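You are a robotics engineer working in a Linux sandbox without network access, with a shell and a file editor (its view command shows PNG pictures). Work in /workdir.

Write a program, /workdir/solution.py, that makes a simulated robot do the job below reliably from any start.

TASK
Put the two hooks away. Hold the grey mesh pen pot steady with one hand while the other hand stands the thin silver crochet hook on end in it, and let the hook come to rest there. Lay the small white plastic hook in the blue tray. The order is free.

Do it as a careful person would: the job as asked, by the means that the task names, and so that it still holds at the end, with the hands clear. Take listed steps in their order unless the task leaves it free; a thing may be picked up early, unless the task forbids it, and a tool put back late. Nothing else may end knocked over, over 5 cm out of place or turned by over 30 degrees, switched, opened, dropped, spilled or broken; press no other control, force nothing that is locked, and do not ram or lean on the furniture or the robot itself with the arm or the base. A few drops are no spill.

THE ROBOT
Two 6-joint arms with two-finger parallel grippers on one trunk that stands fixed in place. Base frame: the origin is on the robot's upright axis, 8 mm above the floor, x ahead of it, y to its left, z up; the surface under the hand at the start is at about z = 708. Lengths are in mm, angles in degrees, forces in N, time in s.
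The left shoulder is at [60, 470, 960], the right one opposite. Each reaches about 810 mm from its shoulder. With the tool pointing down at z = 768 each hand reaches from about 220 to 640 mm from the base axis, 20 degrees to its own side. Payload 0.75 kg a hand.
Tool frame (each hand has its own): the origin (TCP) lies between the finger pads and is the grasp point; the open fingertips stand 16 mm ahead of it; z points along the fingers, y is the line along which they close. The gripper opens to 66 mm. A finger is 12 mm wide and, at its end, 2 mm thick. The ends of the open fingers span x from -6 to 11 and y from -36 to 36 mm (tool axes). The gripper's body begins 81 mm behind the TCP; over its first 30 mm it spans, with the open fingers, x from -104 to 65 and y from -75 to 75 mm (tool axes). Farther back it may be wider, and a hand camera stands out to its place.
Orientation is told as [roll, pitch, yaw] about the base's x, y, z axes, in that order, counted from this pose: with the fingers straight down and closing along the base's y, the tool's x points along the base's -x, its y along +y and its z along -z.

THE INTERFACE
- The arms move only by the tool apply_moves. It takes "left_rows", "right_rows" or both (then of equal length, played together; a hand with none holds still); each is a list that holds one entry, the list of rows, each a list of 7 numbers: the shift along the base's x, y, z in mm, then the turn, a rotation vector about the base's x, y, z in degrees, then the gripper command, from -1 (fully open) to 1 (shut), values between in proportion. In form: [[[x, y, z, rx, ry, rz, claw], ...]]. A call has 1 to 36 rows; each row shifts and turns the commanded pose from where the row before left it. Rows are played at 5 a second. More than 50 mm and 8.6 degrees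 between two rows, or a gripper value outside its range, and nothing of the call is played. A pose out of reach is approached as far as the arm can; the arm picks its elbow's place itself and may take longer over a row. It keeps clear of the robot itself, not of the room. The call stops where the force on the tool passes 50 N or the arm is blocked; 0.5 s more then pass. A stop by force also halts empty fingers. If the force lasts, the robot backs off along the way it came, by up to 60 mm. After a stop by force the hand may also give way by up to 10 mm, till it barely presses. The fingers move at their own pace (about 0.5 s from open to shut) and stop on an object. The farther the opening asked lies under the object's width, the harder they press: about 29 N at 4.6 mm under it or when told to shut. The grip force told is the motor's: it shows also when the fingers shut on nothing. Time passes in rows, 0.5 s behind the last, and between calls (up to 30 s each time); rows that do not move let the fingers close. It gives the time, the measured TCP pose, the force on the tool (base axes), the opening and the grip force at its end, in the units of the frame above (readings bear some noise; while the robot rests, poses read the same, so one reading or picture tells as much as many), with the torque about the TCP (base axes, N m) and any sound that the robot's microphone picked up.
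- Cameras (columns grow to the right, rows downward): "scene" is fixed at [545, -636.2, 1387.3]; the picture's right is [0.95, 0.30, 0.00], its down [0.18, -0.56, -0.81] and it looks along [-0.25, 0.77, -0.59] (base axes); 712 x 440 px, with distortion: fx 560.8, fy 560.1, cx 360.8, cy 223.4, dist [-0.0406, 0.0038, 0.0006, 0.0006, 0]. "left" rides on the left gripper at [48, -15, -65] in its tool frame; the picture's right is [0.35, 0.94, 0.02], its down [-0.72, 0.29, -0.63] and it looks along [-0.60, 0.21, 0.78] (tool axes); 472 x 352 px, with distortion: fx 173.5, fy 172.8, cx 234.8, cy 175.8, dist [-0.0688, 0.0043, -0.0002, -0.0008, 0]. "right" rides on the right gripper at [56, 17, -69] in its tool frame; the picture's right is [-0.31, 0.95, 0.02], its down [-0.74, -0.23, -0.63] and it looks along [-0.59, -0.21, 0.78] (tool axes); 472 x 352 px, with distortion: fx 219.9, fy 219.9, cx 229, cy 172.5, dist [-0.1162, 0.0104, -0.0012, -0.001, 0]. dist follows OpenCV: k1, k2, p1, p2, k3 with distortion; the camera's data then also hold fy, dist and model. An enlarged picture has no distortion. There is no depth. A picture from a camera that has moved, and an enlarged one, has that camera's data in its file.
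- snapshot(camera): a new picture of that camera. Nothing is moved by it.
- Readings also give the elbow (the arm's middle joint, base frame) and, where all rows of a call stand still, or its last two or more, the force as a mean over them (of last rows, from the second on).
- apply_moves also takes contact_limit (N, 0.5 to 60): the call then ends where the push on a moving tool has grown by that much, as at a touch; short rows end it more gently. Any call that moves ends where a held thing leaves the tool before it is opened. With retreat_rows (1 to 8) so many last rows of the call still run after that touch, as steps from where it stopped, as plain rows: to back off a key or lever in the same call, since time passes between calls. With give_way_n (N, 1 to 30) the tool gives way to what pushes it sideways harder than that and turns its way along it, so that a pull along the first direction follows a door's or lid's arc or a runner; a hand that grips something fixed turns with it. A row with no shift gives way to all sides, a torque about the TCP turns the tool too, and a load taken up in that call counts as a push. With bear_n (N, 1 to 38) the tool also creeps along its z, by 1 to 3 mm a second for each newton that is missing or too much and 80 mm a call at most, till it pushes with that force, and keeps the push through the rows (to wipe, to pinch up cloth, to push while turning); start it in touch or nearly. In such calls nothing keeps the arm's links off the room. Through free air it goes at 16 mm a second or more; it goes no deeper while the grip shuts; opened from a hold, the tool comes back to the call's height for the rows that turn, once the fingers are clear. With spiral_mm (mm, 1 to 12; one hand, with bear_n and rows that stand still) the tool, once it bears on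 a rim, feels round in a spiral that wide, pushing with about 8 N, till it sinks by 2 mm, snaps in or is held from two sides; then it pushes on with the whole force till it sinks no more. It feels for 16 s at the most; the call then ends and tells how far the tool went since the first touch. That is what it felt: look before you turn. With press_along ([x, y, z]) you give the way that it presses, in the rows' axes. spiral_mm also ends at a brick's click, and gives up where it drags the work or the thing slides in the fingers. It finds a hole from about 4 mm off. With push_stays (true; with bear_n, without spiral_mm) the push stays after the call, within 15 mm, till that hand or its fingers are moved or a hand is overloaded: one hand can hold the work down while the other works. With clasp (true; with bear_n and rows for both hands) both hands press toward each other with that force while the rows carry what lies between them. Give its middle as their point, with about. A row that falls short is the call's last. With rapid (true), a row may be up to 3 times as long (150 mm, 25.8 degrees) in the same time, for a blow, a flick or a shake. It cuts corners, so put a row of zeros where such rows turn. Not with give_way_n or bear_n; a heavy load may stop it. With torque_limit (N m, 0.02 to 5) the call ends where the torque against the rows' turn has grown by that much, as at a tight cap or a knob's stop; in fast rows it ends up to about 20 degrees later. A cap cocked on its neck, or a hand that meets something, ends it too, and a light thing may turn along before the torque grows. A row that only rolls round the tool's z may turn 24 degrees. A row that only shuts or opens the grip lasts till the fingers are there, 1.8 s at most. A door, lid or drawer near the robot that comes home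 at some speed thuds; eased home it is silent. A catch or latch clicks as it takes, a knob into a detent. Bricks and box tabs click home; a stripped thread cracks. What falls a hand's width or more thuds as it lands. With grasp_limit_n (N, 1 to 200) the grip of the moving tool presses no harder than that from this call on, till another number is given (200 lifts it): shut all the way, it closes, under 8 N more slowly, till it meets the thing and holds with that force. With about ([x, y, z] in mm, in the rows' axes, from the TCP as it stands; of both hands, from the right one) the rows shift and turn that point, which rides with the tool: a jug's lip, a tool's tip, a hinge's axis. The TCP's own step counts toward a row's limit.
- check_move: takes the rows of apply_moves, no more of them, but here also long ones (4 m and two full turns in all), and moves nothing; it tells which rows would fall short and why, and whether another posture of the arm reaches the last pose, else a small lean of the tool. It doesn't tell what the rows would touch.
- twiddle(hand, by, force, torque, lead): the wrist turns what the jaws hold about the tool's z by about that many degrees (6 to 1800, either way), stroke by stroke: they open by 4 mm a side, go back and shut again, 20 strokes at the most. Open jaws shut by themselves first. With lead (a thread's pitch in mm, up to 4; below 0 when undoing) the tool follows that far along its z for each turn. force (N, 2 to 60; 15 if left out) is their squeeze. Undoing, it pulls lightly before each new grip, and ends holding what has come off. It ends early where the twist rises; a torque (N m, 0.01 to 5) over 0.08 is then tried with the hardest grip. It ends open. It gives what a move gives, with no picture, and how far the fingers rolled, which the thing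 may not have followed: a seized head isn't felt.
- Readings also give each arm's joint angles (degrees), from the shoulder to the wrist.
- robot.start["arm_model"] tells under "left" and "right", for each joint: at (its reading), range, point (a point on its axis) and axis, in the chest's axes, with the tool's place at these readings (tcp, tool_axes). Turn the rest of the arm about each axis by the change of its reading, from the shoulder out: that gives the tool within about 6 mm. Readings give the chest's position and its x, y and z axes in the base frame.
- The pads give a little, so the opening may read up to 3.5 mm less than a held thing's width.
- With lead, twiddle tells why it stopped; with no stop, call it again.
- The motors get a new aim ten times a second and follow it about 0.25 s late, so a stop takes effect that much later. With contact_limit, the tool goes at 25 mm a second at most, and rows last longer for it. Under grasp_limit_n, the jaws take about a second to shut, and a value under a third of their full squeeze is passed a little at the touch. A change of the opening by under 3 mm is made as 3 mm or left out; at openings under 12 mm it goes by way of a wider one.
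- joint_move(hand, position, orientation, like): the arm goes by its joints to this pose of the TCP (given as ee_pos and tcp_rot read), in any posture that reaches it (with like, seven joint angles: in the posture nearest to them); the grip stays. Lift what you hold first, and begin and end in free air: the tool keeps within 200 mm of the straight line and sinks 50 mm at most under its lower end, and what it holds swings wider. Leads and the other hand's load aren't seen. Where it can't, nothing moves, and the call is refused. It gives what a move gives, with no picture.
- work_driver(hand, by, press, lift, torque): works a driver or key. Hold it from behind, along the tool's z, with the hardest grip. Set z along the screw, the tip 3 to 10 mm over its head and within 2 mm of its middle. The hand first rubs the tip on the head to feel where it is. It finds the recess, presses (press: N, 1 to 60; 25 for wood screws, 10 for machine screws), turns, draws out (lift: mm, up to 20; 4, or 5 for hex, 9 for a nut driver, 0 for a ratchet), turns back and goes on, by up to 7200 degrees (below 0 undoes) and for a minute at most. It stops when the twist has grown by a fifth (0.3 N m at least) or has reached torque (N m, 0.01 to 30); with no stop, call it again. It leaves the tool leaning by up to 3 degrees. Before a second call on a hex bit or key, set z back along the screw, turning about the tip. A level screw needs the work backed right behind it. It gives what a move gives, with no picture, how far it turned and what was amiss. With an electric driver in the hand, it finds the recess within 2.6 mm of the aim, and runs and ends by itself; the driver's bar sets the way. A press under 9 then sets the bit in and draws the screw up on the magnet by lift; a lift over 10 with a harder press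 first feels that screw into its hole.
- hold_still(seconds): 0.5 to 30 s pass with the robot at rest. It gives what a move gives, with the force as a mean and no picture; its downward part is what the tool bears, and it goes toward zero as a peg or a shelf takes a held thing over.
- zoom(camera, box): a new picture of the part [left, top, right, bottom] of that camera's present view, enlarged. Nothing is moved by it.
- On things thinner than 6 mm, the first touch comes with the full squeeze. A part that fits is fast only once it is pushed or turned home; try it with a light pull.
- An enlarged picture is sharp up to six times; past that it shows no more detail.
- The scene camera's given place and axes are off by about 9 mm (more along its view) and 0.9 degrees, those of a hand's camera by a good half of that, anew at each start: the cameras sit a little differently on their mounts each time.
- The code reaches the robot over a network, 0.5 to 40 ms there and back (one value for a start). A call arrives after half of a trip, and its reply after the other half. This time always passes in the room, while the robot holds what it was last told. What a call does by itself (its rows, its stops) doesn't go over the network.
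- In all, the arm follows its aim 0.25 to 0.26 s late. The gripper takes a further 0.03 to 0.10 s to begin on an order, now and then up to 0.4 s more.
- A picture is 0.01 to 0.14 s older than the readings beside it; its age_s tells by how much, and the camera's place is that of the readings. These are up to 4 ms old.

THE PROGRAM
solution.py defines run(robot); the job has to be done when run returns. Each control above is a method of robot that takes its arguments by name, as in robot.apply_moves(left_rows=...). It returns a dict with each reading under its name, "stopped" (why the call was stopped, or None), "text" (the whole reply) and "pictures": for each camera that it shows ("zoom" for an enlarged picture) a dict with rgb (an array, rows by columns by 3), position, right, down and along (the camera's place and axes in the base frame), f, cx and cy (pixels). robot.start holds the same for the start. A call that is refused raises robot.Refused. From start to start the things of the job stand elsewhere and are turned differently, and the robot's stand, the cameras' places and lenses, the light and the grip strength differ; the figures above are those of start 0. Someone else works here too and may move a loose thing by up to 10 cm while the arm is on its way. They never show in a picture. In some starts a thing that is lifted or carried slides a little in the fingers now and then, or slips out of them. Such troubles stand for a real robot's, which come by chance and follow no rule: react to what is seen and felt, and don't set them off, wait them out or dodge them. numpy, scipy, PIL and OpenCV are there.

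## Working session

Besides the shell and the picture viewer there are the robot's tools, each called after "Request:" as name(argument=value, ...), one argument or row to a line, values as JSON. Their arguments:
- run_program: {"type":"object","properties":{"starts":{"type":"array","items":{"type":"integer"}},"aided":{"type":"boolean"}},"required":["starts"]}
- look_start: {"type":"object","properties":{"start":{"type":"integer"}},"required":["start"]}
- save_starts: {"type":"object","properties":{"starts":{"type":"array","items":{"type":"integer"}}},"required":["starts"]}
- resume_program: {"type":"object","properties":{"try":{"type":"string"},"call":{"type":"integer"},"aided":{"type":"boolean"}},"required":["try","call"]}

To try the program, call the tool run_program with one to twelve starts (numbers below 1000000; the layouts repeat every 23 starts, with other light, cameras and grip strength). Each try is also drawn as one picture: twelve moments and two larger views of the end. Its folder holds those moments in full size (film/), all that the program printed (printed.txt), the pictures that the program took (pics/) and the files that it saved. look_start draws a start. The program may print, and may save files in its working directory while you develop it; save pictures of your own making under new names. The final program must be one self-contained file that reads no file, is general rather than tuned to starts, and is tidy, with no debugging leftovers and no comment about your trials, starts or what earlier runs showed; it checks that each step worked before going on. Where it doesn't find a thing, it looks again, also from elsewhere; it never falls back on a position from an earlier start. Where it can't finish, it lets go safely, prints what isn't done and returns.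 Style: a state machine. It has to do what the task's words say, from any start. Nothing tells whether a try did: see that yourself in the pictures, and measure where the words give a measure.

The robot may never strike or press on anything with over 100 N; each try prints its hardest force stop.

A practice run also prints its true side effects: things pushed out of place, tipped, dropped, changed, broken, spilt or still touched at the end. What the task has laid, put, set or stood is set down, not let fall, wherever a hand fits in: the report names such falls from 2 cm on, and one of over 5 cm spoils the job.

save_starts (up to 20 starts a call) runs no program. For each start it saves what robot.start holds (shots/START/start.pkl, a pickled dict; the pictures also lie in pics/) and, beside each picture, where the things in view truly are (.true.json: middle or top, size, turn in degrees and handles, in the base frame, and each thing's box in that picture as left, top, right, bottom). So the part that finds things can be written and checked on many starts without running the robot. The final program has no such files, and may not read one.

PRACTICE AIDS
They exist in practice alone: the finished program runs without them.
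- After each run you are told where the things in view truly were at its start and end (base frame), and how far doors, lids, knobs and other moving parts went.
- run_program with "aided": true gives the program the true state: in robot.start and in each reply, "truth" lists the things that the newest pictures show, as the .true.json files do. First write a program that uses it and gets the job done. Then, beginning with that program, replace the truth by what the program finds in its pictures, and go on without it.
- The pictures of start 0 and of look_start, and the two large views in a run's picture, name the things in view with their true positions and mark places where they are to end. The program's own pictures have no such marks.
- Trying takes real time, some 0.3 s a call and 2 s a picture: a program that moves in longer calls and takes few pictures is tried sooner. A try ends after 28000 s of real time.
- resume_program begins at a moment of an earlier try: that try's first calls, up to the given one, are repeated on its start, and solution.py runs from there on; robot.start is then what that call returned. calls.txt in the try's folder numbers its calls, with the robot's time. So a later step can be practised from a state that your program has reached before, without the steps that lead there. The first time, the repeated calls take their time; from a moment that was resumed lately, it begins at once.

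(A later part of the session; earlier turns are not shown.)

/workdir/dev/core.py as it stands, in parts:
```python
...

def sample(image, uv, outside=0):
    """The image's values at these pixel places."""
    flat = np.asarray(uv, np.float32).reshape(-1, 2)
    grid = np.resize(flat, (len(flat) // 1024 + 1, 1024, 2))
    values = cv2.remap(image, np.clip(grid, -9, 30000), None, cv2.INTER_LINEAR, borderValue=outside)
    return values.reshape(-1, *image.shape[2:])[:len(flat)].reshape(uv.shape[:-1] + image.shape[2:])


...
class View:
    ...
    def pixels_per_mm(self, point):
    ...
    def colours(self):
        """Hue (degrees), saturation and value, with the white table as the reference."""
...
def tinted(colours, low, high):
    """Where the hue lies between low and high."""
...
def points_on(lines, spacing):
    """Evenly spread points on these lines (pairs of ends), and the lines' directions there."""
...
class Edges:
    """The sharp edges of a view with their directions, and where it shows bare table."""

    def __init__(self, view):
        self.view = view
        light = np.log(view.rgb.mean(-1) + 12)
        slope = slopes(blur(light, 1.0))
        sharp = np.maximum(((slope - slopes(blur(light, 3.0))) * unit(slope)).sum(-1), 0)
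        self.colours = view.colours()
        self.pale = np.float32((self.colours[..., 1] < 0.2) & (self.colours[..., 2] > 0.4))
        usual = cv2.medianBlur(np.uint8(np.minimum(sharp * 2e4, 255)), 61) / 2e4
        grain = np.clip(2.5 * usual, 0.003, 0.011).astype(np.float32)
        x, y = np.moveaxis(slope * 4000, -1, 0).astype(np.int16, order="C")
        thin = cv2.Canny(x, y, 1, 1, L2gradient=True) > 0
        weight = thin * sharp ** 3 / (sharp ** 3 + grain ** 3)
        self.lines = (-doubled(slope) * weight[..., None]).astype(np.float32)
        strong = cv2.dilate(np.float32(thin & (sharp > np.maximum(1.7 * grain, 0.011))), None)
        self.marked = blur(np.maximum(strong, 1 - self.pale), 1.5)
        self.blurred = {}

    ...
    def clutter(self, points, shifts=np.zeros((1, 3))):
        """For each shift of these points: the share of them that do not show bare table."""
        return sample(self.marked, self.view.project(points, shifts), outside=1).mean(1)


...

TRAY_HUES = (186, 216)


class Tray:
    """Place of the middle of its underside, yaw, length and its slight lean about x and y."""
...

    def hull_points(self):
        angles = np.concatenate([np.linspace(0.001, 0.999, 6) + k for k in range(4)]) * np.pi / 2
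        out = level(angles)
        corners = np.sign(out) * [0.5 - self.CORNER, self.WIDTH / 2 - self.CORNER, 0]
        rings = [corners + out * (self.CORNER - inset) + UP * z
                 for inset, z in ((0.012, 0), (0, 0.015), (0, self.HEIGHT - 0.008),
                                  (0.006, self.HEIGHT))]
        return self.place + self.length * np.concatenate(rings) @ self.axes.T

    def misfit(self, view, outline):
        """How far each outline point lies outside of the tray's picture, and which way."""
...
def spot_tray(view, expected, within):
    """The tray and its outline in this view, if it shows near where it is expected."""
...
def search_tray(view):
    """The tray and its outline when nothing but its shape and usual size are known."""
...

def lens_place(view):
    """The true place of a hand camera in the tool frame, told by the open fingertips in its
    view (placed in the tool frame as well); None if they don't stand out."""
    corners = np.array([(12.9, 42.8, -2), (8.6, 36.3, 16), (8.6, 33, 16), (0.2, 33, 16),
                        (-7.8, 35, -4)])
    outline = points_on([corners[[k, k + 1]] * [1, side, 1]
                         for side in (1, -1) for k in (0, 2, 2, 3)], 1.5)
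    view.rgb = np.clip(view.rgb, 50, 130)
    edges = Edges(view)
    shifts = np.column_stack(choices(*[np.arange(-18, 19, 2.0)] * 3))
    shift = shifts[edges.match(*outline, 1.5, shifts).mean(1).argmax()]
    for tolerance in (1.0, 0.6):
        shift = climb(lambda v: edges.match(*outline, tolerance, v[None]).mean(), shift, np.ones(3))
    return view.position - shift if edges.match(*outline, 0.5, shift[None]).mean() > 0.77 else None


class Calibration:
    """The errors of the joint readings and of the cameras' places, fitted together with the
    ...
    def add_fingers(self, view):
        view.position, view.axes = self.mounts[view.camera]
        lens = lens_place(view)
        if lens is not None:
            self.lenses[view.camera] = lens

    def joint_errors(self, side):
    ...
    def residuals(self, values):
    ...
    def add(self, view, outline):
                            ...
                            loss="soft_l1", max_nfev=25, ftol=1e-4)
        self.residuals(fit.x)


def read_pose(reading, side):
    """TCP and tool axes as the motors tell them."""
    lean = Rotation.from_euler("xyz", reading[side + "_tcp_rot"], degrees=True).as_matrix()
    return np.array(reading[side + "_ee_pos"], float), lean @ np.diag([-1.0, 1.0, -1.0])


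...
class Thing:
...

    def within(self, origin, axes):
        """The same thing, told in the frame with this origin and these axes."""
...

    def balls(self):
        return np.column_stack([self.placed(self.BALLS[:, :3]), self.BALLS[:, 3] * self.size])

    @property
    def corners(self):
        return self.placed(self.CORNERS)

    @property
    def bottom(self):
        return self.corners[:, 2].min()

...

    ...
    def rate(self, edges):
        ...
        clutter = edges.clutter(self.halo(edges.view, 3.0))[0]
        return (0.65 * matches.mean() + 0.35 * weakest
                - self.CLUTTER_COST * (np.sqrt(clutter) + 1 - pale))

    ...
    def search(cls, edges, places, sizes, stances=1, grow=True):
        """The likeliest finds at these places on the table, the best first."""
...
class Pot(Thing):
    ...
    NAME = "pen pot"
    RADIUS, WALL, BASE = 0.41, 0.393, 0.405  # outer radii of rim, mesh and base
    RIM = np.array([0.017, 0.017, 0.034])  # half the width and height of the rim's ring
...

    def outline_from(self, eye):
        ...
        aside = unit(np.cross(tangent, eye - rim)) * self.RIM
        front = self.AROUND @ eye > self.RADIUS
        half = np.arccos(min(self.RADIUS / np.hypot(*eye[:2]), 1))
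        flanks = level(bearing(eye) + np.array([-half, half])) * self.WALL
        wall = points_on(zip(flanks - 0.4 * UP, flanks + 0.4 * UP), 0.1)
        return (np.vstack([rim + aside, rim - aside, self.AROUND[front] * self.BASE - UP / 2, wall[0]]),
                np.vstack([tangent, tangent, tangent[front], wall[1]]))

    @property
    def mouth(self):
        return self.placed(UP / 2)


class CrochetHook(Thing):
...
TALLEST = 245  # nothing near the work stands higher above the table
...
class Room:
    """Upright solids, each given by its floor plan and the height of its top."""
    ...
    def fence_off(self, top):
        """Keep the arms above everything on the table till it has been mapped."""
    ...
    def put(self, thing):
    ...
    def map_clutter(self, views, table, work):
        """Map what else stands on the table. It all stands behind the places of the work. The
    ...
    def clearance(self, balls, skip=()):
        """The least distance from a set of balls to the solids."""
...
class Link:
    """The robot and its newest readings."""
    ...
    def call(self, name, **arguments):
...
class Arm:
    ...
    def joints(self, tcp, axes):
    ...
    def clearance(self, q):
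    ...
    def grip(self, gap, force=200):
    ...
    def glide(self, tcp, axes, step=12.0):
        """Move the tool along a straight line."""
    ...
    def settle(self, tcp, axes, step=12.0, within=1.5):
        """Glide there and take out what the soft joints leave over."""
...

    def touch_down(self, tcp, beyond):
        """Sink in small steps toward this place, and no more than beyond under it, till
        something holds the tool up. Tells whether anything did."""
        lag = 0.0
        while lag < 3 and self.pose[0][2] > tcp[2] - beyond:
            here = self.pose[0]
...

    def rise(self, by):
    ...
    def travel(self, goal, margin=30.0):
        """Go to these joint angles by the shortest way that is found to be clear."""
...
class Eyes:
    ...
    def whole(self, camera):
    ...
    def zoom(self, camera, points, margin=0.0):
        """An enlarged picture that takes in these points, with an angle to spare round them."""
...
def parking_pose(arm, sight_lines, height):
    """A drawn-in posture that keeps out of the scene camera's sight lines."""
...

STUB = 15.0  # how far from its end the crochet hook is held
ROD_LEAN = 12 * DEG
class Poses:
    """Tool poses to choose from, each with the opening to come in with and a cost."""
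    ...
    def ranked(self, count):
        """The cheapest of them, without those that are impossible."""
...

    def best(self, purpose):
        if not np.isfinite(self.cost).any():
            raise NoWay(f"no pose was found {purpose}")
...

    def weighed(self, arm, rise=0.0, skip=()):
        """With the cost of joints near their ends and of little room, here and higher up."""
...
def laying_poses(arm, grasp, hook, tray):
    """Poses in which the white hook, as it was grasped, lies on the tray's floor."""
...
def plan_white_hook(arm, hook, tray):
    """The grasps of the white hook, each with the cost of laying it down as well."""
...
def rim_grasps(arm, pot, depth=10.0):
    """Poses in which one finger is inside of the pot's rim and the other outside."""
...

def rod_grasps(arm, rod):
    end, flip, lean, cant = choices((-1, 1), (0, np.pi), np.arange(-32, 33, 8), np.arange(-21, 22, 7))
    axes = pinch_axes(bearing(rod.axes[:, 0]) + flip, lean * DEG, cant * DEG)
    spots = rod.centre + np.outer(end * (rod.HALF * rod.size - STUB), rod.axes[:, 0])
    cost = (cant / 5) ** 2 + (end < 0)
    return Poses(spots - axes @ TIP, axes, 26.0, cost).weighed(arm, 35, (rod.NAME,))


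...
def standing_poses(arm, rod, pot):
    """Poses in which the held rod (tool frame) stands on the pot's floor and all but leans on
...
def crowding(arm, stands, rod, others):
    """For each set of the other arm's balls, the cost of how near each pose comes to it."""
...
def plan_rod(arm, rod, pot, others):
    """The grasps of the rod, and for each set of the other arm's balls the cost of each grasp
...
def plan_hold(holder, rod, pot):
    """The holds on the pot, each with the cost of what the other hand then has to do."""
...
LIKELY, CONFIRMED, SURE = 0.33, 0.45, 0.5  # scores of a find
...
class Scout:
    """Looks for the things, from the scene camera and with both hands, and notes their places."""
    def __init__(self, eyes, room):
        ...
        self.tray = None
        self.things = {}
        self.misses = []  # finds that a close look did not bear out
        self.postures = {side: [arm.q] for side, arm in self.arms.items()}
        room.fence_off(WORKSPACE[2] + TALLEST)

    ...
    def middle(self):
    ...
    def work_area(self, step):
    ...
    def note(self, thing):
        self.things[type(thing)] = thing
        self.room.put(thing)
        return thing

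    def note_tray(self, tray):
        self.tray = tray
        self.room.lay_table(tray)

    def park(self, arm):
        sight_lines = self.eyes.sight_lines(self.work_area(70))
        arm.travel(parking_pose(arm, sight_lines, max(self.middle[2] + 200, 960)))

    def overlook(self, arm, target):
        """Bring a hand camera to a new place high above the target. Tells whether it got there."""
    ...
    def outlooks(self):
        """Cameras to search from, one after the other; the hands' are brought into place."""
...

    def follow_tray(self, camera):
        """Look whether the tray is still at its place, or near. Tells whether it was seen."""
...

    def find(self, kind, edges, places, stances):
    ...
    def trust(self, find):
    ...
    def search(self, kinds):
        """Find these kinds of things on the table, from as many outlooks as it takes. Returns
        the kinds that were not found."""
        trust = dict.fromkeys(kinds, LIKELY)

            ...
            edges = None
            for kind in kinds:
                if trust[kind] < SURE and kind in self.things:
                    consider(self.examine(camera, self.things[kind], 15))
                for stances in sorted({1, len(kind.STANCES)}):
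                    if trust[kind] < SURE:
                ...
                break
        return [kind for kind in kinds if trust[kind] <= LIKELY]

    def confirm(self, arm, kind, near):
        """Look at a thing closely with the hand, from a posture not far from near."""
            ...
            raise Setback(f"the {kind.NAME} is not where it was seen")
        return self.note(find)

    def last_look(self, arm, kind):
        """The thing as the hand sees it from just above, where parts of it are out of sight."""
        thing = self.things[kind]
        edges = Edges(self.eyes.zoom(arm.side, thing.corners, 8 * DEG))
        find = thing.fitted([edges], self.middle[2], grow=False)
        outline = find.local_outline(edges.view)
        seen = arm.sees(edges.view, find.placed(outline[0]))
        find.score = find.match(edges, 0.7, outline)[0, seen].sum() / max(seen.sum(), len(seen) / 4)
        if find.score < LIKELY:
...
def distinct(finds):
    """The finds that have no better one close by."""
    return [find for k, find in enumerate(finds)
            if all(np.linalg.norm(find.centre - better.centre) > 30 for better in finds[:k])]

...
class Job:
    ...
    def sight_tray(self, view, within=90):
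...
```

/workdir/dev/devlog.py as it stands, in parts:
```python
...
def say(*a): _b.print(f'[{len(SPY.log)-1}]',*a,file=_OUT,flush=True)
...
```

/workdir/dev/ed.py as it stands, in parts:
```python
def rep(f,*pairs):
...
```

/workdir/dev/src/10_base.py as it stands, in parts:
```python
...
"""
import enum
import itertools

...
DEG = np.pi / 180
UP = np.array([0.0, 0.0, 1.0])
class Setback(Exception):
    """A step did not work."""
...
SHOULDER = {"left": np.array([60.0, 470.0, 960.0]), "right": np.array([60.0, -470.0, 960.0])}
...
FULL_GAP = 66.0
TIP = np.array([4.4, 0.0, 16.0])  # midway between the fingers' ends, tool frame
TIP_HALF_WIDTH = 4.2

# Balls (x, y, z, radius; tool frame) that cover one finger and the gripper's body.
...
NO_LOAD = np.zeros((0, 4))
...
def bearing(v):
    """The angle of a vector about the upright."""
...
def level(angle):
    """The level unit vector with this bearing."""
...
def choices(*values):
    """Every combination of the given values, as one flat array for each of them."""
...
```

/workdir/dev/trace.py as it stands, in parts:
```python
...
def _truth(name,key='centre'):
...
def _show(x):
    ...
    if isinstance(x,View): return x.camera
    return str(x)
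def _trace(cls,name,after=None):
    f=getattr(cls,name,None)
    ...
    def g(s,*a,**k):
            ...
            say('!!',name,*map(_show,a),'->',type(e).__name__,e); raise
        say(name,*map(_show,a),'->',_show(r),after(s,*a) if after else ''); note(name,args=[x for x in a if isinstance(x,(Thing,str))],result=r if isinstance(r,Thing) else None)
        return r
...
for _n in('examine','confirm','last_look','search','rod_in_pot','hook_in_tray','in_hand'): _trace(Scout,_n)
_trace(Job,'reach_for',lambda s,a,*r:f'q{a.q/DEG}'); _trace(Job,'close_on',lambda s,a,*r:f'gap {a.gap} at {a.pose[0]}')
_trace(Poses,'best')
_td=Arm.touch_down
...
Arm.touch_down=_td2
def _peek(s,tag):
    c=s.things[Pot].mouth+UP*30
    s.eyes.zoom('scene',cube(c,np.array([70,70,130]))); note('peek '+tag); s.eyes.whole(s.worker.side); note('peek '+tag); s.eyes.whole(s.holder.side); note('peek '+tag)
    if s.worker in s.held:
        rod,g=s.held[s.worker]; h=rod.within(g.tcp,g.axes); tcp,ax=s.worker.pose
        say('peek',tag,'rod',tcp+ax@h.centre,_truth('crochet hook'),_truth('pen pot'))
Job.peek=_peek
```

```bash
cd /workdir/dev && python3 - <<'EOF'
from ed import rep
rep('src/10_base.py','TIP_HALF_WIDTH = 4.2\n','')
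rep('src/20_view.py','''def sample(image, uv, outside=0):''','''TRAY_HUES = (186, 216)


def sample(image, uv, outside=0):''')
rep('src/30_tray.py','''TRAY_HUES = (186, 216)


''','',
'''    def hull_points(self):''','''    def contains(self, points):
        return (np.abs((points - self.place) @ self.axes)[..., :2] < self.half).all(-1)

    def hull_points(self):''',
'''        self.residuals(fit.x)

''','''        self.residuals(fit.x)

    def worst_misfit(self):
        """How far the tray's outline is off, in mm, in the picture that fits least."""
        return max(np.abs(self.tray.misfit(view, outline)[0]).mean() / view.pixels_per_mm(self.tray.place)
                   for view, outline in self.sightings)

''')
rep('src/25_edges.py','''        self.colours = view.colours()
        self.pale = np.float32((self.colours[..., 1] < 0.2) & (self.colours[..., 2] > 0.4))
''','''        colours = view.colours()
        self.pale = np.float32((colours[..., 1] < 0.2) & (colours[..., 2] > 0.4))
''','np.maximum(strong, 1 - self.pale)','np.maximum(strong, 1 - self.pale - tinted(colours, *TRAY_HUES))',
'and where it shows bare table.','and where table and tray are bare.','that do not show bare table','that do not show bare ground')
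rep('src/40_things.py','''        front = self.AROUND @ eye > self.RADIUS
        half = np.arccos(min(self.RADIUS / np.hypot(*eye[:2]), 1))
        flanks = level(bearing(eye) + np.array([-half, half])) * self.WALL
        wall = points_on(zip(flanks - 0.4 * UP, flanks + 0.4 * UP), 0.1)
        return (np.vstack([rim + aside, rim - aside, self.AROUND[front] * self.BASE - UP / 2, wall[0]]),
                np.vstack([tangent, tangent, tangent[front], wall[1]]))
''','''        front = self.AROUND @ eye > self.RADIUS
        skirt = self.AROUND * self.BORE - UP * 0.41
        passing = skirt + (eye - skirt) * 0.91 / (eye[2] + 0.41)
        inside = np.linalg.norm(passing[:, :2], axis=1) < self.BORE - 0.01
        parts = [(rim + aside, tangent), (rim - aside, tangent), (skirt[inside], tangent[inside]),
                 (self.AROUND[front] * self.BASE - UP / 2, tangent[front])]
        if np.hypot(*eye[:2]) > 1.5 * self.RADIUS:
            half = np.arccos(self.RADIUS / np.hypot(*eye[:2]))
            flanks = level(bearing(eye) + np.array([-half, half])) * self.WALL
            parts.append(points_on(zip(flanks - 0.4 * UP, flanks + 0.4 * UP), 0.1))
        return tuple(map(np.vstack, zip(*parts)))
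''',
'RADIUS, WALL, BASE = 0.41, 0.393, 0.405  # outer radii of rim, mesh and base','RADIUS, WALL, BASE, BORE = 0.41, 0.393, 0.405, 0.38  # radii of rim, mesh, base and inside',
'''        return (0.65 * matches.mean() + 0.35 * weakest
''','''        unusual = len(self.STANCES) > 1 and self.axes[2, 2] < 0.9
        return (0.65 * matches.mean() + 0.35 * weakest - 0.06 * unusual
''',
'''    def balls(self):
        return np.column_stack([self.placed''','''    def carried(self, grasp, tcp, axes):
        """Where the thing is when the tool that took it in this grasp has this pose."""
        held = self.within(grasp.tcp, grasp.axes)
        return type(self)(tcp + axes @ held.centre, axes @ held.axes, self.size)

    def balls(self):
        return np.column_stack([self.placed''')
rep('src/80_plans.py','STUB = 15.0  # how far from its end the crochet hook is held','STUBS = np.array([14.0, 19.0])  # how far from its tail or its head the crochet hook is held',
'''    end, flip, lean, cant = choices((-1, 1), (0, np.pi)''','''    head, flip, lean, cant = choices((0, 1), (0, np.pi)''',
'np.outer(end * (rod.HALF * rod.size - STUB), rod.axes[:, 0])','np.outer((2 * head - 1) * (rod.HALF * rod.size - STUBS[head]), rod.axes[:, 0])',
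'(cant / 5) ** 2 + (end < 0)','(cant / 5) ** 2 + 2 * head',
'''    def best(self, purpose):
        if not np.isfinite(self.cost).any():''','''    @property
    def possible(self):
        return np.isfinite(self.cost).any()

    def best(self, purpose):
        if not self.possible:''',
'''def rod_grasps(arm, rod):''','''def plan_pot_move(arm, pot, place):
    """The grasps of the pot, each with the cost of setting it down at this place as well."""
    grasps = rim_grasps(arm, pot, depth=16.0).ranked(60)
    there = Poses(grasps.tcp + place - pot.centre, grasps.axes, grasps.gap, grasps.cost)
    return Poses(grasps.tcp, grasps.axes, grasps.gap, there.weighed(arm, 35, (pot.NAME,)).cost)


def rod_grasps(arm, rod):''')
rep('src/85_scout.py','''    """The finds that have no better one close by."""
    return [find for k, find in enumerate(finds)
            if all(''','''    """The finds that are nearly as good as the best and have no better one close by."""
    return [find for k, find in enumerate(finds) if find.score > finds[0].score - 0.15
            and all(''')
s=open('src/60_arm.py').read()
s+='''class Hand(Arm):
    """An arm that takes hold of things."""
    EMPTY = 1.5  # fingers that are nearer together than this hold nothing

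    def __init__(self, *arguments):
        super().__init__(*arguments)
        self.thing = self.grasp = None  # the held thing as it lay, and the tool's pose then

    @property
    def holds(self):
        return self.thing is not None and self.gap > self.EMPTY

    @property
    def held(self):
        """The held thing in the tool frame."""
        return self.thing.within(self.grasp.tcp, self.grasp.axes)

    def check_hold(self):
        if not self.holds:
            raise Setback(f"the {self.thing.NAME} is not in the fingers")

    def close_on(self, thing, force):
        self.grip(0, force)
        self.thing, self.grasp = thing, Poses(*self.pose, self.gap + 18, 0.0)
        self.check_hold()

    def lift(self, by):
        del self.room.solids[self.thing.NAME]
        self.load = self.held.balls()
        self.rise(by)
        self.check_hold()

    def bring_over(self, pose, height, margin=30.0):
        self.travel(self.joints(pose.tcp + UP * height, pose.axes), margin)
        self.settle(pose.tcp + UP * height, pose.axes, within=3)

    def set_down(self, pose):
        """Lower the held thing from above this pose till it bears, and let go. Returns it."""
        self.check_hold()
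        if not self.touch_down(pose.tcp, pose.axes):
            raise Setback(f"the {self.thing.NAME} found nothing to rest on")
        self.check_hold()
        thing = self.thing.carried(self.grasp, pose.tcp, pose.axes)
        self.let_go()
        return thing

    def let_go(self):
        self.thing, self.load = None, NO_LOAD
        if self.claw == 1:
            self.grip(self.gap + 18)


'''
open('src/60_arm.py','w').write(s)
rep('src/60_arm.py','''    def touch_down(self, tcp, beyond):
        """Sink in small steps toward this place, and no more than beyond under it, till
        something holds the tool up. Tells whether anything did."""
        lag = 0.0
''','''    def touch_down(self, tcp, axes, beyond=14.0):
        """Sink toward this pose, at last in small steps and at most so far beyond it, till
        something holds the tool up. Tells whether anything did."""
        if self.pose[0][2] > tcp[2] + 14:
            self.glide(tcp + UP * 10, axes, step=8)
        lag = 0.0
''')
EOF
cat > src/90_job.py <<'EOF'
# --------------------------------------------------------------------------------------
# The job
# --------------------------------------------------------------------------------------

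class State(enum.Enum):
    FIND_TRAY = enum.auto()
    CALIBRATE = enum.auto()
    SURVEY = enum.auto()
    CHOOSE = enum.auto()
    PICK_WHITE_HOOK = enum.auto()
    LAY_WHITE_HOOK = enum.auto()
    FETCH_POT = enum.auto()
    HOLD_POT = enum.auto()
    PICK_CROCHET_HOOK = enum.auto()
    STAND_CROCHET_HOOK = enum.auto()
    RELEASE_POT = enum.auto()
    RETURN_POT = enum.auto()
    RECOVER = enum.auto()
    GIVE_UP = enum.auto()
    DONE = enum.auto()


class Job:
    """The state machine: each state is a method that does its step and returns the next state."""
    GOALS = {WhiteHook: "the white hook does not lie in the blue tray",
             CrochetHook: "the crochet hook does not stand in the pen pot"}

    def __init__(self, robot):
        self.link, self.calibration, self.room = Link(robot), Calibration(robot.start), Room()
        self.hands = [Hand(side, self.link, self.calibration, self.room) for side in ("right", "left")]
        self.hands[0].other, self.hands[1].other = self.hands[::-1]
        self.eyes = Eyes(self.link, self.calibration, {hand.side: hand for hand in self.hands})
        self.scout = Scout(self.eyes, self.room)
        self.things = self.scout.things
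        self.worker = self.hands[1]
        self.overviews = []
        self.calibrated = False
        self.to_do = set(self.GOALS)
        self.pot_home = None  # where the pot stood, as long as it stands elsewhere
        self.setbacks = []

    def run(self):
        state = State.FIND_TRAY
        while state is not State.DONE:
            try:
                state = getattr(self, state.name.lower())()
            except Setback as setback:
                self.setbacks.append(str(setback))
                hopeless = len(self.setbacks) > 14 or self.setbacks.count(str(setback)) > 4
                state = State.GIVE_UP if hopeless else State.RECOVER

    def find_tray(self):
        self.calibration.sightings.clear()
        self.scout.park(*self.hands)
        for camera in self.scout.outlooks():
            tray = self.calibration.tray = search_tray(self.eyes.whole(camera))[0]
            if tray is not None and self.scout.sight_tray(camera, 2 * DEG):
                return State.CALIBRATE
        raise Setback("the blue tray was not found")

    def calibrate(self):
        for hand in self.hands:
            sighted = 0
            for _ in range(9):
                if sighted < 5 and self.scout.overlook(hand, self.scout.tray.place):
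                    self.overviews.append(self.eyes.whole(hand.side))
                    self.calibration.add_fingers(self.overviews[-1])
                    sighted += self.scout.sight_tray(hand.side, (14 if sighted == 0 else 6) * DEG)
            self.scout.park(hand)
            if sighted < 2:
                raise Setback(f"the {hand.side} hand could not see the tray")
        self.scout.sight_tray("scene", 6 * DEG)
        if self.calibration.worst_misfit() > 4:
            raise Setback("the pictures of the tray do not agree")
        self.calibrated = True
        return State.SURVEY

    def survey(self):
        """See where the things are and what is left to do."""
        self.scout.park(self.worker, self.worker.other)
        self.scout.search([Pot, WhiteHook] + [CrochetHook] * (CrochetHook in self.to_do))
        self.room.map_clutter([self.calibration.place(view) for view in self.overviews],
                              self.scout.tray.place[2], self.scout.work_places())
        if CrochetHook not in self.to_do and not self.rod_stands():
            self.to_do.add(CrochetHook)
            raise Setback("the crochet hook is not seen in the pot")
        hook = self.things.get(WhiteHook)
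        if hook is not None and self.scout.tray.contains(hook.corners).all():
            self.to_do.discard(WhiteHook)
        else:
            self.to_do.add(WhiteHook)
        return State.CHOOSE

    def rod_stands(self):
        return Pot in self.things and self.scout.rod_in_pot(self.nearest_first(Pot)[0])

    def nearest_first(self, kind):
        place = self.things[kind].centre
        return sorted(self.hands, key=lambda hand: np.linalg.norm(place - SHOULDER[hand.side]))

    def choose(self):
        """Choose the next part of the job that can be done, and the hand that does it."""
        pot, rod, hook = map(self.things.get, (Pot, CrochetHook, WhiteHook))
        if WhiteHook in self.to_do and hook:
            for hand in self.nearest_first(WhiteHook):
                if plan_white_hook(hand, hook, self.scout.tray).possible:
                    self.worker = hand
                    return State.PICK_WHITE_HOOK
        if CrochetHook in self.to_do and rod and pot:
            for hand in self.nearest_first(CrochetHook):
                if plan_hold(hand.other, rod, pot).possible:
                    self.worker = hand
                    return State.HOLD_POT
            if any(rod_grasps(hand, rod).possible for hand in self.hands):
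                return State.FETCH_POT
        if self.pot_home is not None and pot:
            return State.RETURN_POT
        if self.to_do:
            raise Setback("a thing was not found or is out of reach")
        return State.DONE

    def reach_for(self, hand, kind, plan, height):
        """Bring the open hand over a thing, looking at it on the way. Returns the grasp."""
        purpose = f"to grasp the {kind.NAME}"
        grasp = plan(self.things[kind]).best(purpose)
        thing = self.scout.confirm(hand, kind, hand.joints(grasp.tcp + UP * height, grasp.axes))
        grasp = plan(thing).best(purpose)
        hand.bring_over(grasp, height)
        seen = self.scout.last_look(hand, kind)
        swing = seen.axes @ thing.axes.T
        grasp.tcp, grasp.axes = seen.centre + swing @ (grasp.tcp - thing.centre), swing @ grasp.axes
        hand.grip(grasp.gap)
        hand.settle(grasp.tcp + UP * (height - 12), grasp.axes, within=2.5)
        return grasp

    def pick_white_hook(self):
        hand, tray = self.worker, self.scout.tray
        grasp = self.reach_for(hand, WhiteHook, lambda hook: plan_white_hook(hand, hook, tray), 45)
        hand.settle(grasp.tcp, grasp.axes, step=6, within=2.5)
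        hand.close_on(self.things[WhiteHook], 20)
        hand.lift(tray.top - tray.place[2] + 14)
        return State.LAY_WHITE_HOOK

    def lay_white_hook(self):
        hand = self.worker
        for _ in range(4):
            tray = self.scout.tray
            pose = laying_poses(hand, hand.grasp, hand.thing, tray).best("to lay the white hook down")
            hand.bring_over(pose, tray.top - tray.floor[2] + 14, margin=8)
            if not (self.scout.follow_tray(hand.side) or self.scout.follow_tray("scene")):
                break
            if np.linalg.norm(self.scout.tray.place - tray.place) < 8:
                self.scout.note(hand.set_down(pose))
                hand.rise(55)
                return State.SURVEY
        raise Setback("the tray is not under the hand")

    def hold_pot(self):
        hand, rod = self.worker.other, self.things[CrochetHook]
        grasp = self.reach_for(hand, Pot, lambda pot: plan_hold(hand, rod, pot), 35)
        hand.settle(grasp.tcp, grasp.axes, step=6, within=2.5)
        hand.close_on(self.things[Pot], 7)
        return State.PICK_CROCHET_HOOK

    def pick_crochet_hook(self):
        hand, holder = self.worker, self.worker.other

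        def plan(rod):
            grasps, costs = plan_rod(hand, rod, holder.thing, [holder.balls(holder.q)])
            return Poses(grasps.tcp, grasps.axes, grasps.gap, costs[0])

        grasp = self.reach_for(hand, CrochetHook, plan, 35)
        if not hand.touch_down(grasp.tcp, grasp.axes):
            raise Setback("the fingers did not meet the table")
        hand.close_on(self.things[CrochetHook], 200)
        hand.lift(35)
        return State.STAND_CROCHET_HOOK

    def stand_crochet_hook(self):
        hand, holder = self.worker, self.worker.other
        stands = standing_poses(hand, hand.held, holder.thing).ranked(60)
        stands.cost += crowding(hand, stands, hand.held, [holder.balls(holder.q)])[0]
        pose = stands.best("to stand the crochet hook in the pot")
        hand.bring_over(pose, holder.thing.size + 15)
        holder.check_hold()
        self.scout.note(hand.set_down(pose))
        self.link.call("hold_still", seconds=1)
        tcp, axes = hand.pose
        hand.glide(tcp + 25 * (UP - axes[:, 2]), axes, step=6)
        self.link.call("hold_still", seconds=3)
        self.to_do.remove(CrochetHook)
        return State.RELEASE_POT

    def release_pot(self):
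        self.scout.park(self.worker)
        self.worker.other.let_go()
        self.worker.other.rise(45)
        return State.SURVEY

    def fetch_pot(self):
        pot, rod = self.things[Pot], self.things[CrochetHook]
        holder = self.nearest_first(CrochetHook)[1]
        place = place_for_pot(holder, rod, pot, self.scout.bare_places(self.nearest_first(Pot)[0]))
        home = self.move_pot(place)
        if self.pot_home is None:
            self.pot_home = home
        return State.SURVEY

    def return_pot(self):
        if np.linalg.norm(self.things[Pot].centre - self.pot_home) > 20:
            self.move_pot(self.pot_home)
            return State.SURVEY
        self.pot_home = None
        return State.CHOOSE

    def move_pot(self, place):
        raise Setback("not written")

    def free_hand(self, hand):
        """Put back what the hand still carries, open it and lift it clear."""
        if hand.holds and len(hand.load):
            hand.bring_over(hand.grasp, 35)
            self.scout.note(hand.set_down(hand.grasp))
        hand.let_go()
        if self.calibrated and self.room.clearance(hand.balls(hand.q), ("unmapped",)) < 20:
            hand.rise(45)

    def recover(self):
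        self.free_hand(self.worker)
        self.scout.park(self.worker)
        self.free_hand(self.worker.other)
        return State.SURVEY if self.calibrated else State.FIND_TRAY

    def give_up(self):
        for hand in (self.worker, self.worker.other):
            for step in (self.free_hand, Hand.let_go, self.scout.park):
                with contextlib.suppress(Setback):
                    step(hand)
        undone = [goal for kind, goal in self.GOALS.items() if kind in self.to_do]
        undone += ["the pen pot is not back at its place"] * (self.pot_home is not None)
        print(f"Not done: {'; '.join(undone) or 'the last check'}. Reason: {self.setbacks[-1]}.")
        return State.DONE


def run(robot):
    Job(robot).run()
EOF
python3 - <<'EOF'
from ed import rep
rep('src/10_base.py','import enum\n','import contextlib\nimport copy\nimport enum\n')
rep('src/30_tray.py','''        view.position, view.axes = self.mounts[view.camera]
        lens = lens_place(view)
        if lens is not None:
            self.lenses[view.camera] = lens
''','''        if view.camera not in self.lenses:
            lens = lens_place(view, *self.mounts[view.camera])
            if lens is not None:
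                self.lenses[view.camera] = lens
''','''def lens_place(view):
    """The true place of a hand camera in the tool frame, told by the open fingertips in its
    view (placed in the tool frame as well); None if they don't stand out."""''','''def lens_place(view, position, axes):
    """The true place of a hand camera near the given one (tool frame), told by the open
    fingertips in its view; None if they don't stand out."""''',
'''    view.rgb = np.clip(view.rgb, 50, 130)
''','''    view = copy.copy(view)
    view.rgb, view.position, view.axes = np.clip(view.rgb, 50, 130), position, axes
''','return view.position - shift if','return position - shift if')
rep('src/85_scout.py','''    def park(self, arm):
        sight_lines = self.eyes.sight_lines(self.work_area(70))
        arm.travel(parking_pose(arm, sight_lines, max(self.middle[2] + 200, 960)))
''','''    def work_places(self):
        return [self.tray.place, *self.places.values()]

    def park(self, *arms):
        sight_lines = self.eyes.sight_lines(self.work_area(70))
        for arm in arms:
            arm.travel(parking_pose(arm, sight_lines, max(self.middle[2] + 200, 960)))
            if arm.claw > -1:
                arm.grip(FULL_GAP)
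''',
'''        self.things = {}
''','''        self.things = {}
        self.places = {}  # where each thing last stood on the table itself
''',
'''        self.room.put(thing)
        return thing
''','''        self.room.put(thing)
        if not self.tray.contains(thing.centre) and thing.bottom < self.middle[2] + 2:
            self.places[type(thing)] = thing.centre
        return thing

    def forget(self, kind):
        self.things.pop(kind, None)
        self.room.solids.pop(kind.NAME, None)
''',
'''    def follow_tray(self, camera):''','''    def sight_tray(self, camera, margin):
        """Add a picture of the tray to the calibration. Tells whether the tray showed."""
        calibration = self.eyes.calibration
        view = self.eyes.zoom(camera, calibration.tray.hull_points(), margin)
        tray, outline = spot_tray(view, calibration.tray, 130)
        if tray is not None:
            calibration.add(view, outline)
            self.note_tray(calibration.tray)
            doubt = 50 if len(calibration.sightings) == 1 else 0
            self.room.fence_off(self.middle[2] + TALLEST + doubt)
        return tray is not None

    def follow_tray(self, camera):''',
'''from as many outlooks as it takes. Returns
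        the kinds that were not found."""''','''from as many outlooks as it takes."""''',
'''        return [kind for kind in kinds if trust[kind] <= LIKELY]
''','''        for kind in kinds:
            if trust[kind] <= LIKELY:
                self.forget(kind)
''',
'''        return self.note(find)


def distinct''','''        return self.note(find)

    def rod_in_pot(self, arm):
        pot = self.confirm(arm, Pot, arm.q)
        self.eyes.zoom("scene", pot.corners, 2 * DEG)
        self.park(arm)
        return True


def distinct''')
s=open('trace.py').read()
s=s[:s.index('def _peek')]
s=s.replace("_trace(Job,'close_on',lambda s,a,*r:f'gap {a.gap} at {a.pose[0]}')","_trace(Hand,'close_on',lambda a,*r:f'gap {a.gap} at {a.pose[0]}')")
s=s.replace("    return str(x)\n","    if isinstance(x,list): return ','.join(map(_show,x))\n    if callable(x): return ''\n    return str(x)\n")
s=s.replace("say(name,*map(_show,a),'->'","say(name,*[_show(x) for x in a if not isinstance(x,(Thing,np.ndarray))],'->'")
s=s.replace("_trace(Poses,'best')","_trace(Poses,'best'); _trace(Calibration,'worst_misfit')")
s+='''
def _peek(s,tag):
    if not isinstance(s.thing,CrochetHook): return
    for h in(s,s.other): SPY.snapshot(camera=h.side); note('peek '+tag,held=s.held,side=s.side)
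    tcp,ax=s.pose; t=_truth('crochet hook'); p=_truth('pen pot')
    if t: say('peek',tag,'rod err',tcp+ax@s.held.centre-t['centre'],t['foot_top_z'],'pot',p['centre'],p['yaw'],p['tilt'],'gap',s.gap)
_sd=Hand.set_down
def _sd2(s,pose):
    _peek(s,'above'); return _sd(s,pose)
Hand.set_down=_sd2
'''
open('trace.py','w').write(s)
EOF
python3 build.py devlog trace && cat > lint.py <<'EOF'
# crude undefined-name / unused-name check
import ast,sys,builtins,re
src=open(sys.argv[1]).read(); t=ast.parse(src)
bound=set(dir(builtins))
for n in ast.walk(t):
    if isinstance(n,(ast.FunctionDef,ast.ClassDef)): bound.add(n.name)
    elif isinstance(n,ast.Name) and not isinstance(n.ctx,ast.Load): bound.add(n.id)
    elif isinstance(n,ast.arg): bound.add(n.arg)
    elif isinstance(n,ast.alias): bound.add((n.asname or n.name).split('.')[0])
    elif isinstance(n,ast.ExceptHandler) and n.name: bound.add(n.name)
print('undefined',{n.id for n in ast.walk(t) if isinstance(n,ast.Name) and n.id not in bound})
print('unused',[b for b in bound-set(dir(builtins)) if len(re.findall(r'\b'+b+r'\b',src))==1 and b.upper() not in re.findall(r'(\w+) = enum.auto',src)])
attrs={n.attr for n in ast.walk(t) if isinstance(n,ast.Attribute) and isinstance(n.ctx,ast.Store)}
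print('unused attrs',[a for a in attrs if len(re.findall(r'\.'+a+r'\b',src))==1])
print('unknown self attrs',{n.attr for n in ast.walk(t) if isinstance(n,ast.Attribute) and isinstance(n.value,ast.Name) and n.value.id in('self','hand','arm','holder') and n.attr not in attrs|bound})
print('long',[i+1 for i,l in enumerate(src.split('\n')) if len(l)>104], 'lines',src.count('\n'))
EOF
python3 lint.py core.py; cd ..; cd dev; (OMP_NUM_THREADS=1 python3 t13.py 0 > ../tmp/o0 2>&1 & OMP_NUM_THREADS=1 python3 t13.py 1 > ../tmp/o1 2>&1; wait; cat ../tmp/o0 ../tmp/o1)
```

```text
undefined {'place_for_pot'}
unused ['__getitem__', 'plan_pot_move']
unused attrs []
unknown self attrs set()
long [488, 804] lines 1785
6 [3560 2200] 2s H1.011 | [-2.  -4.2] 0.54 vs 0.40 3s | [-5.2 -1.5] 0.48 vs 0.22 11s | [-2.9 -3.3] 0.48 vs 0.27 6s
14 [1869 1155] 0s H1.018 | [ 4.  -5.5] 0.69 vs 0.39 2s | [ 0.8 -3.6] 0.51 vs 0.32 10s | [ 1.2 -7. ] 0.48 vs 0.35 5s
0 [2107 1302] 1s H1.007 | [-0.6 -1.6] 0.73 vs 0.36 2s | [-2.1 -0.7] 0.56 vs 0.31 9s | [-2.2 -1. ] 0.46 vs 0.20 5s
3 [1675 1035] 0s H1.022 | [ 9.2 -2.8] 0.64 vs 0.33 2s | [-1.8 -3.4] 0.42 vs 0.25 9s | [-0.2 -3.5] 0.52 vs 0.16 5s
7 [2240 1384] 1s H1.015 | [5.9 3.6] 0.58 vs 0.36 2s | [0.7 2.4] 0.60 vs 0.24 10s | [1.6 2.5] 0.44 vs 0.27 5s
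11 [1827 1129] 0s H1.013 | [ 5.3 -1.6] 0.68 vs 0.35 2s | [ 2.9 -2.6] 0.52 vs 0.28 11s | [ 3.9 -1.1] 0.53 vs 0.48 5s
12 [2447 1512] 1s H1.002 | [ 5.5 -2.2] 0.68 vs 0.41 3s | [ 2.  -1.9] 0.72 vs 0.38 11s | [ 3.4 -2.4] 0.50 vs 0.24 6s
17 [2054 1269] 1s H1.018 | [0.6 1.2] 0.69 vs 0.41 3s | None 0.00 vs 0.27 12s | None 0.00 vs 0.27 6s
18 [2006 1240] 0s H1.007 | [ 4.3 -1.9] 0.69 vs 0.29 2s | [1.1 0.5] 0.45 vs 0.32 9s | [-0.8  0.6] 0.59 vs 0.35 5s
4 [2231 1379] 1s H1.008 | [4.5 6.4] 0.66 vs 0.35 3s | [ 2.7 -0.1] 0.54 vs 0.30 10s | [3.5 0.1] 0.45 vs 0.27 5s
10 [3052 1886] 1s H1.007 | [3.1 7.1] 0.62 vs 0.37 3s | [4.5 3.8] 0.77 vs 0.37 11s | [2.9 3.4] 0.45 vs 0.35 5s
16 [1605  992] 0s H1.016 | [4.3 1.6] 0.60 vs 0.34 2s | [ 1.5 -0.6] 0.59 vs 0.22 8s | [1.  0.5] 0.41 vs 0.20 4s
```

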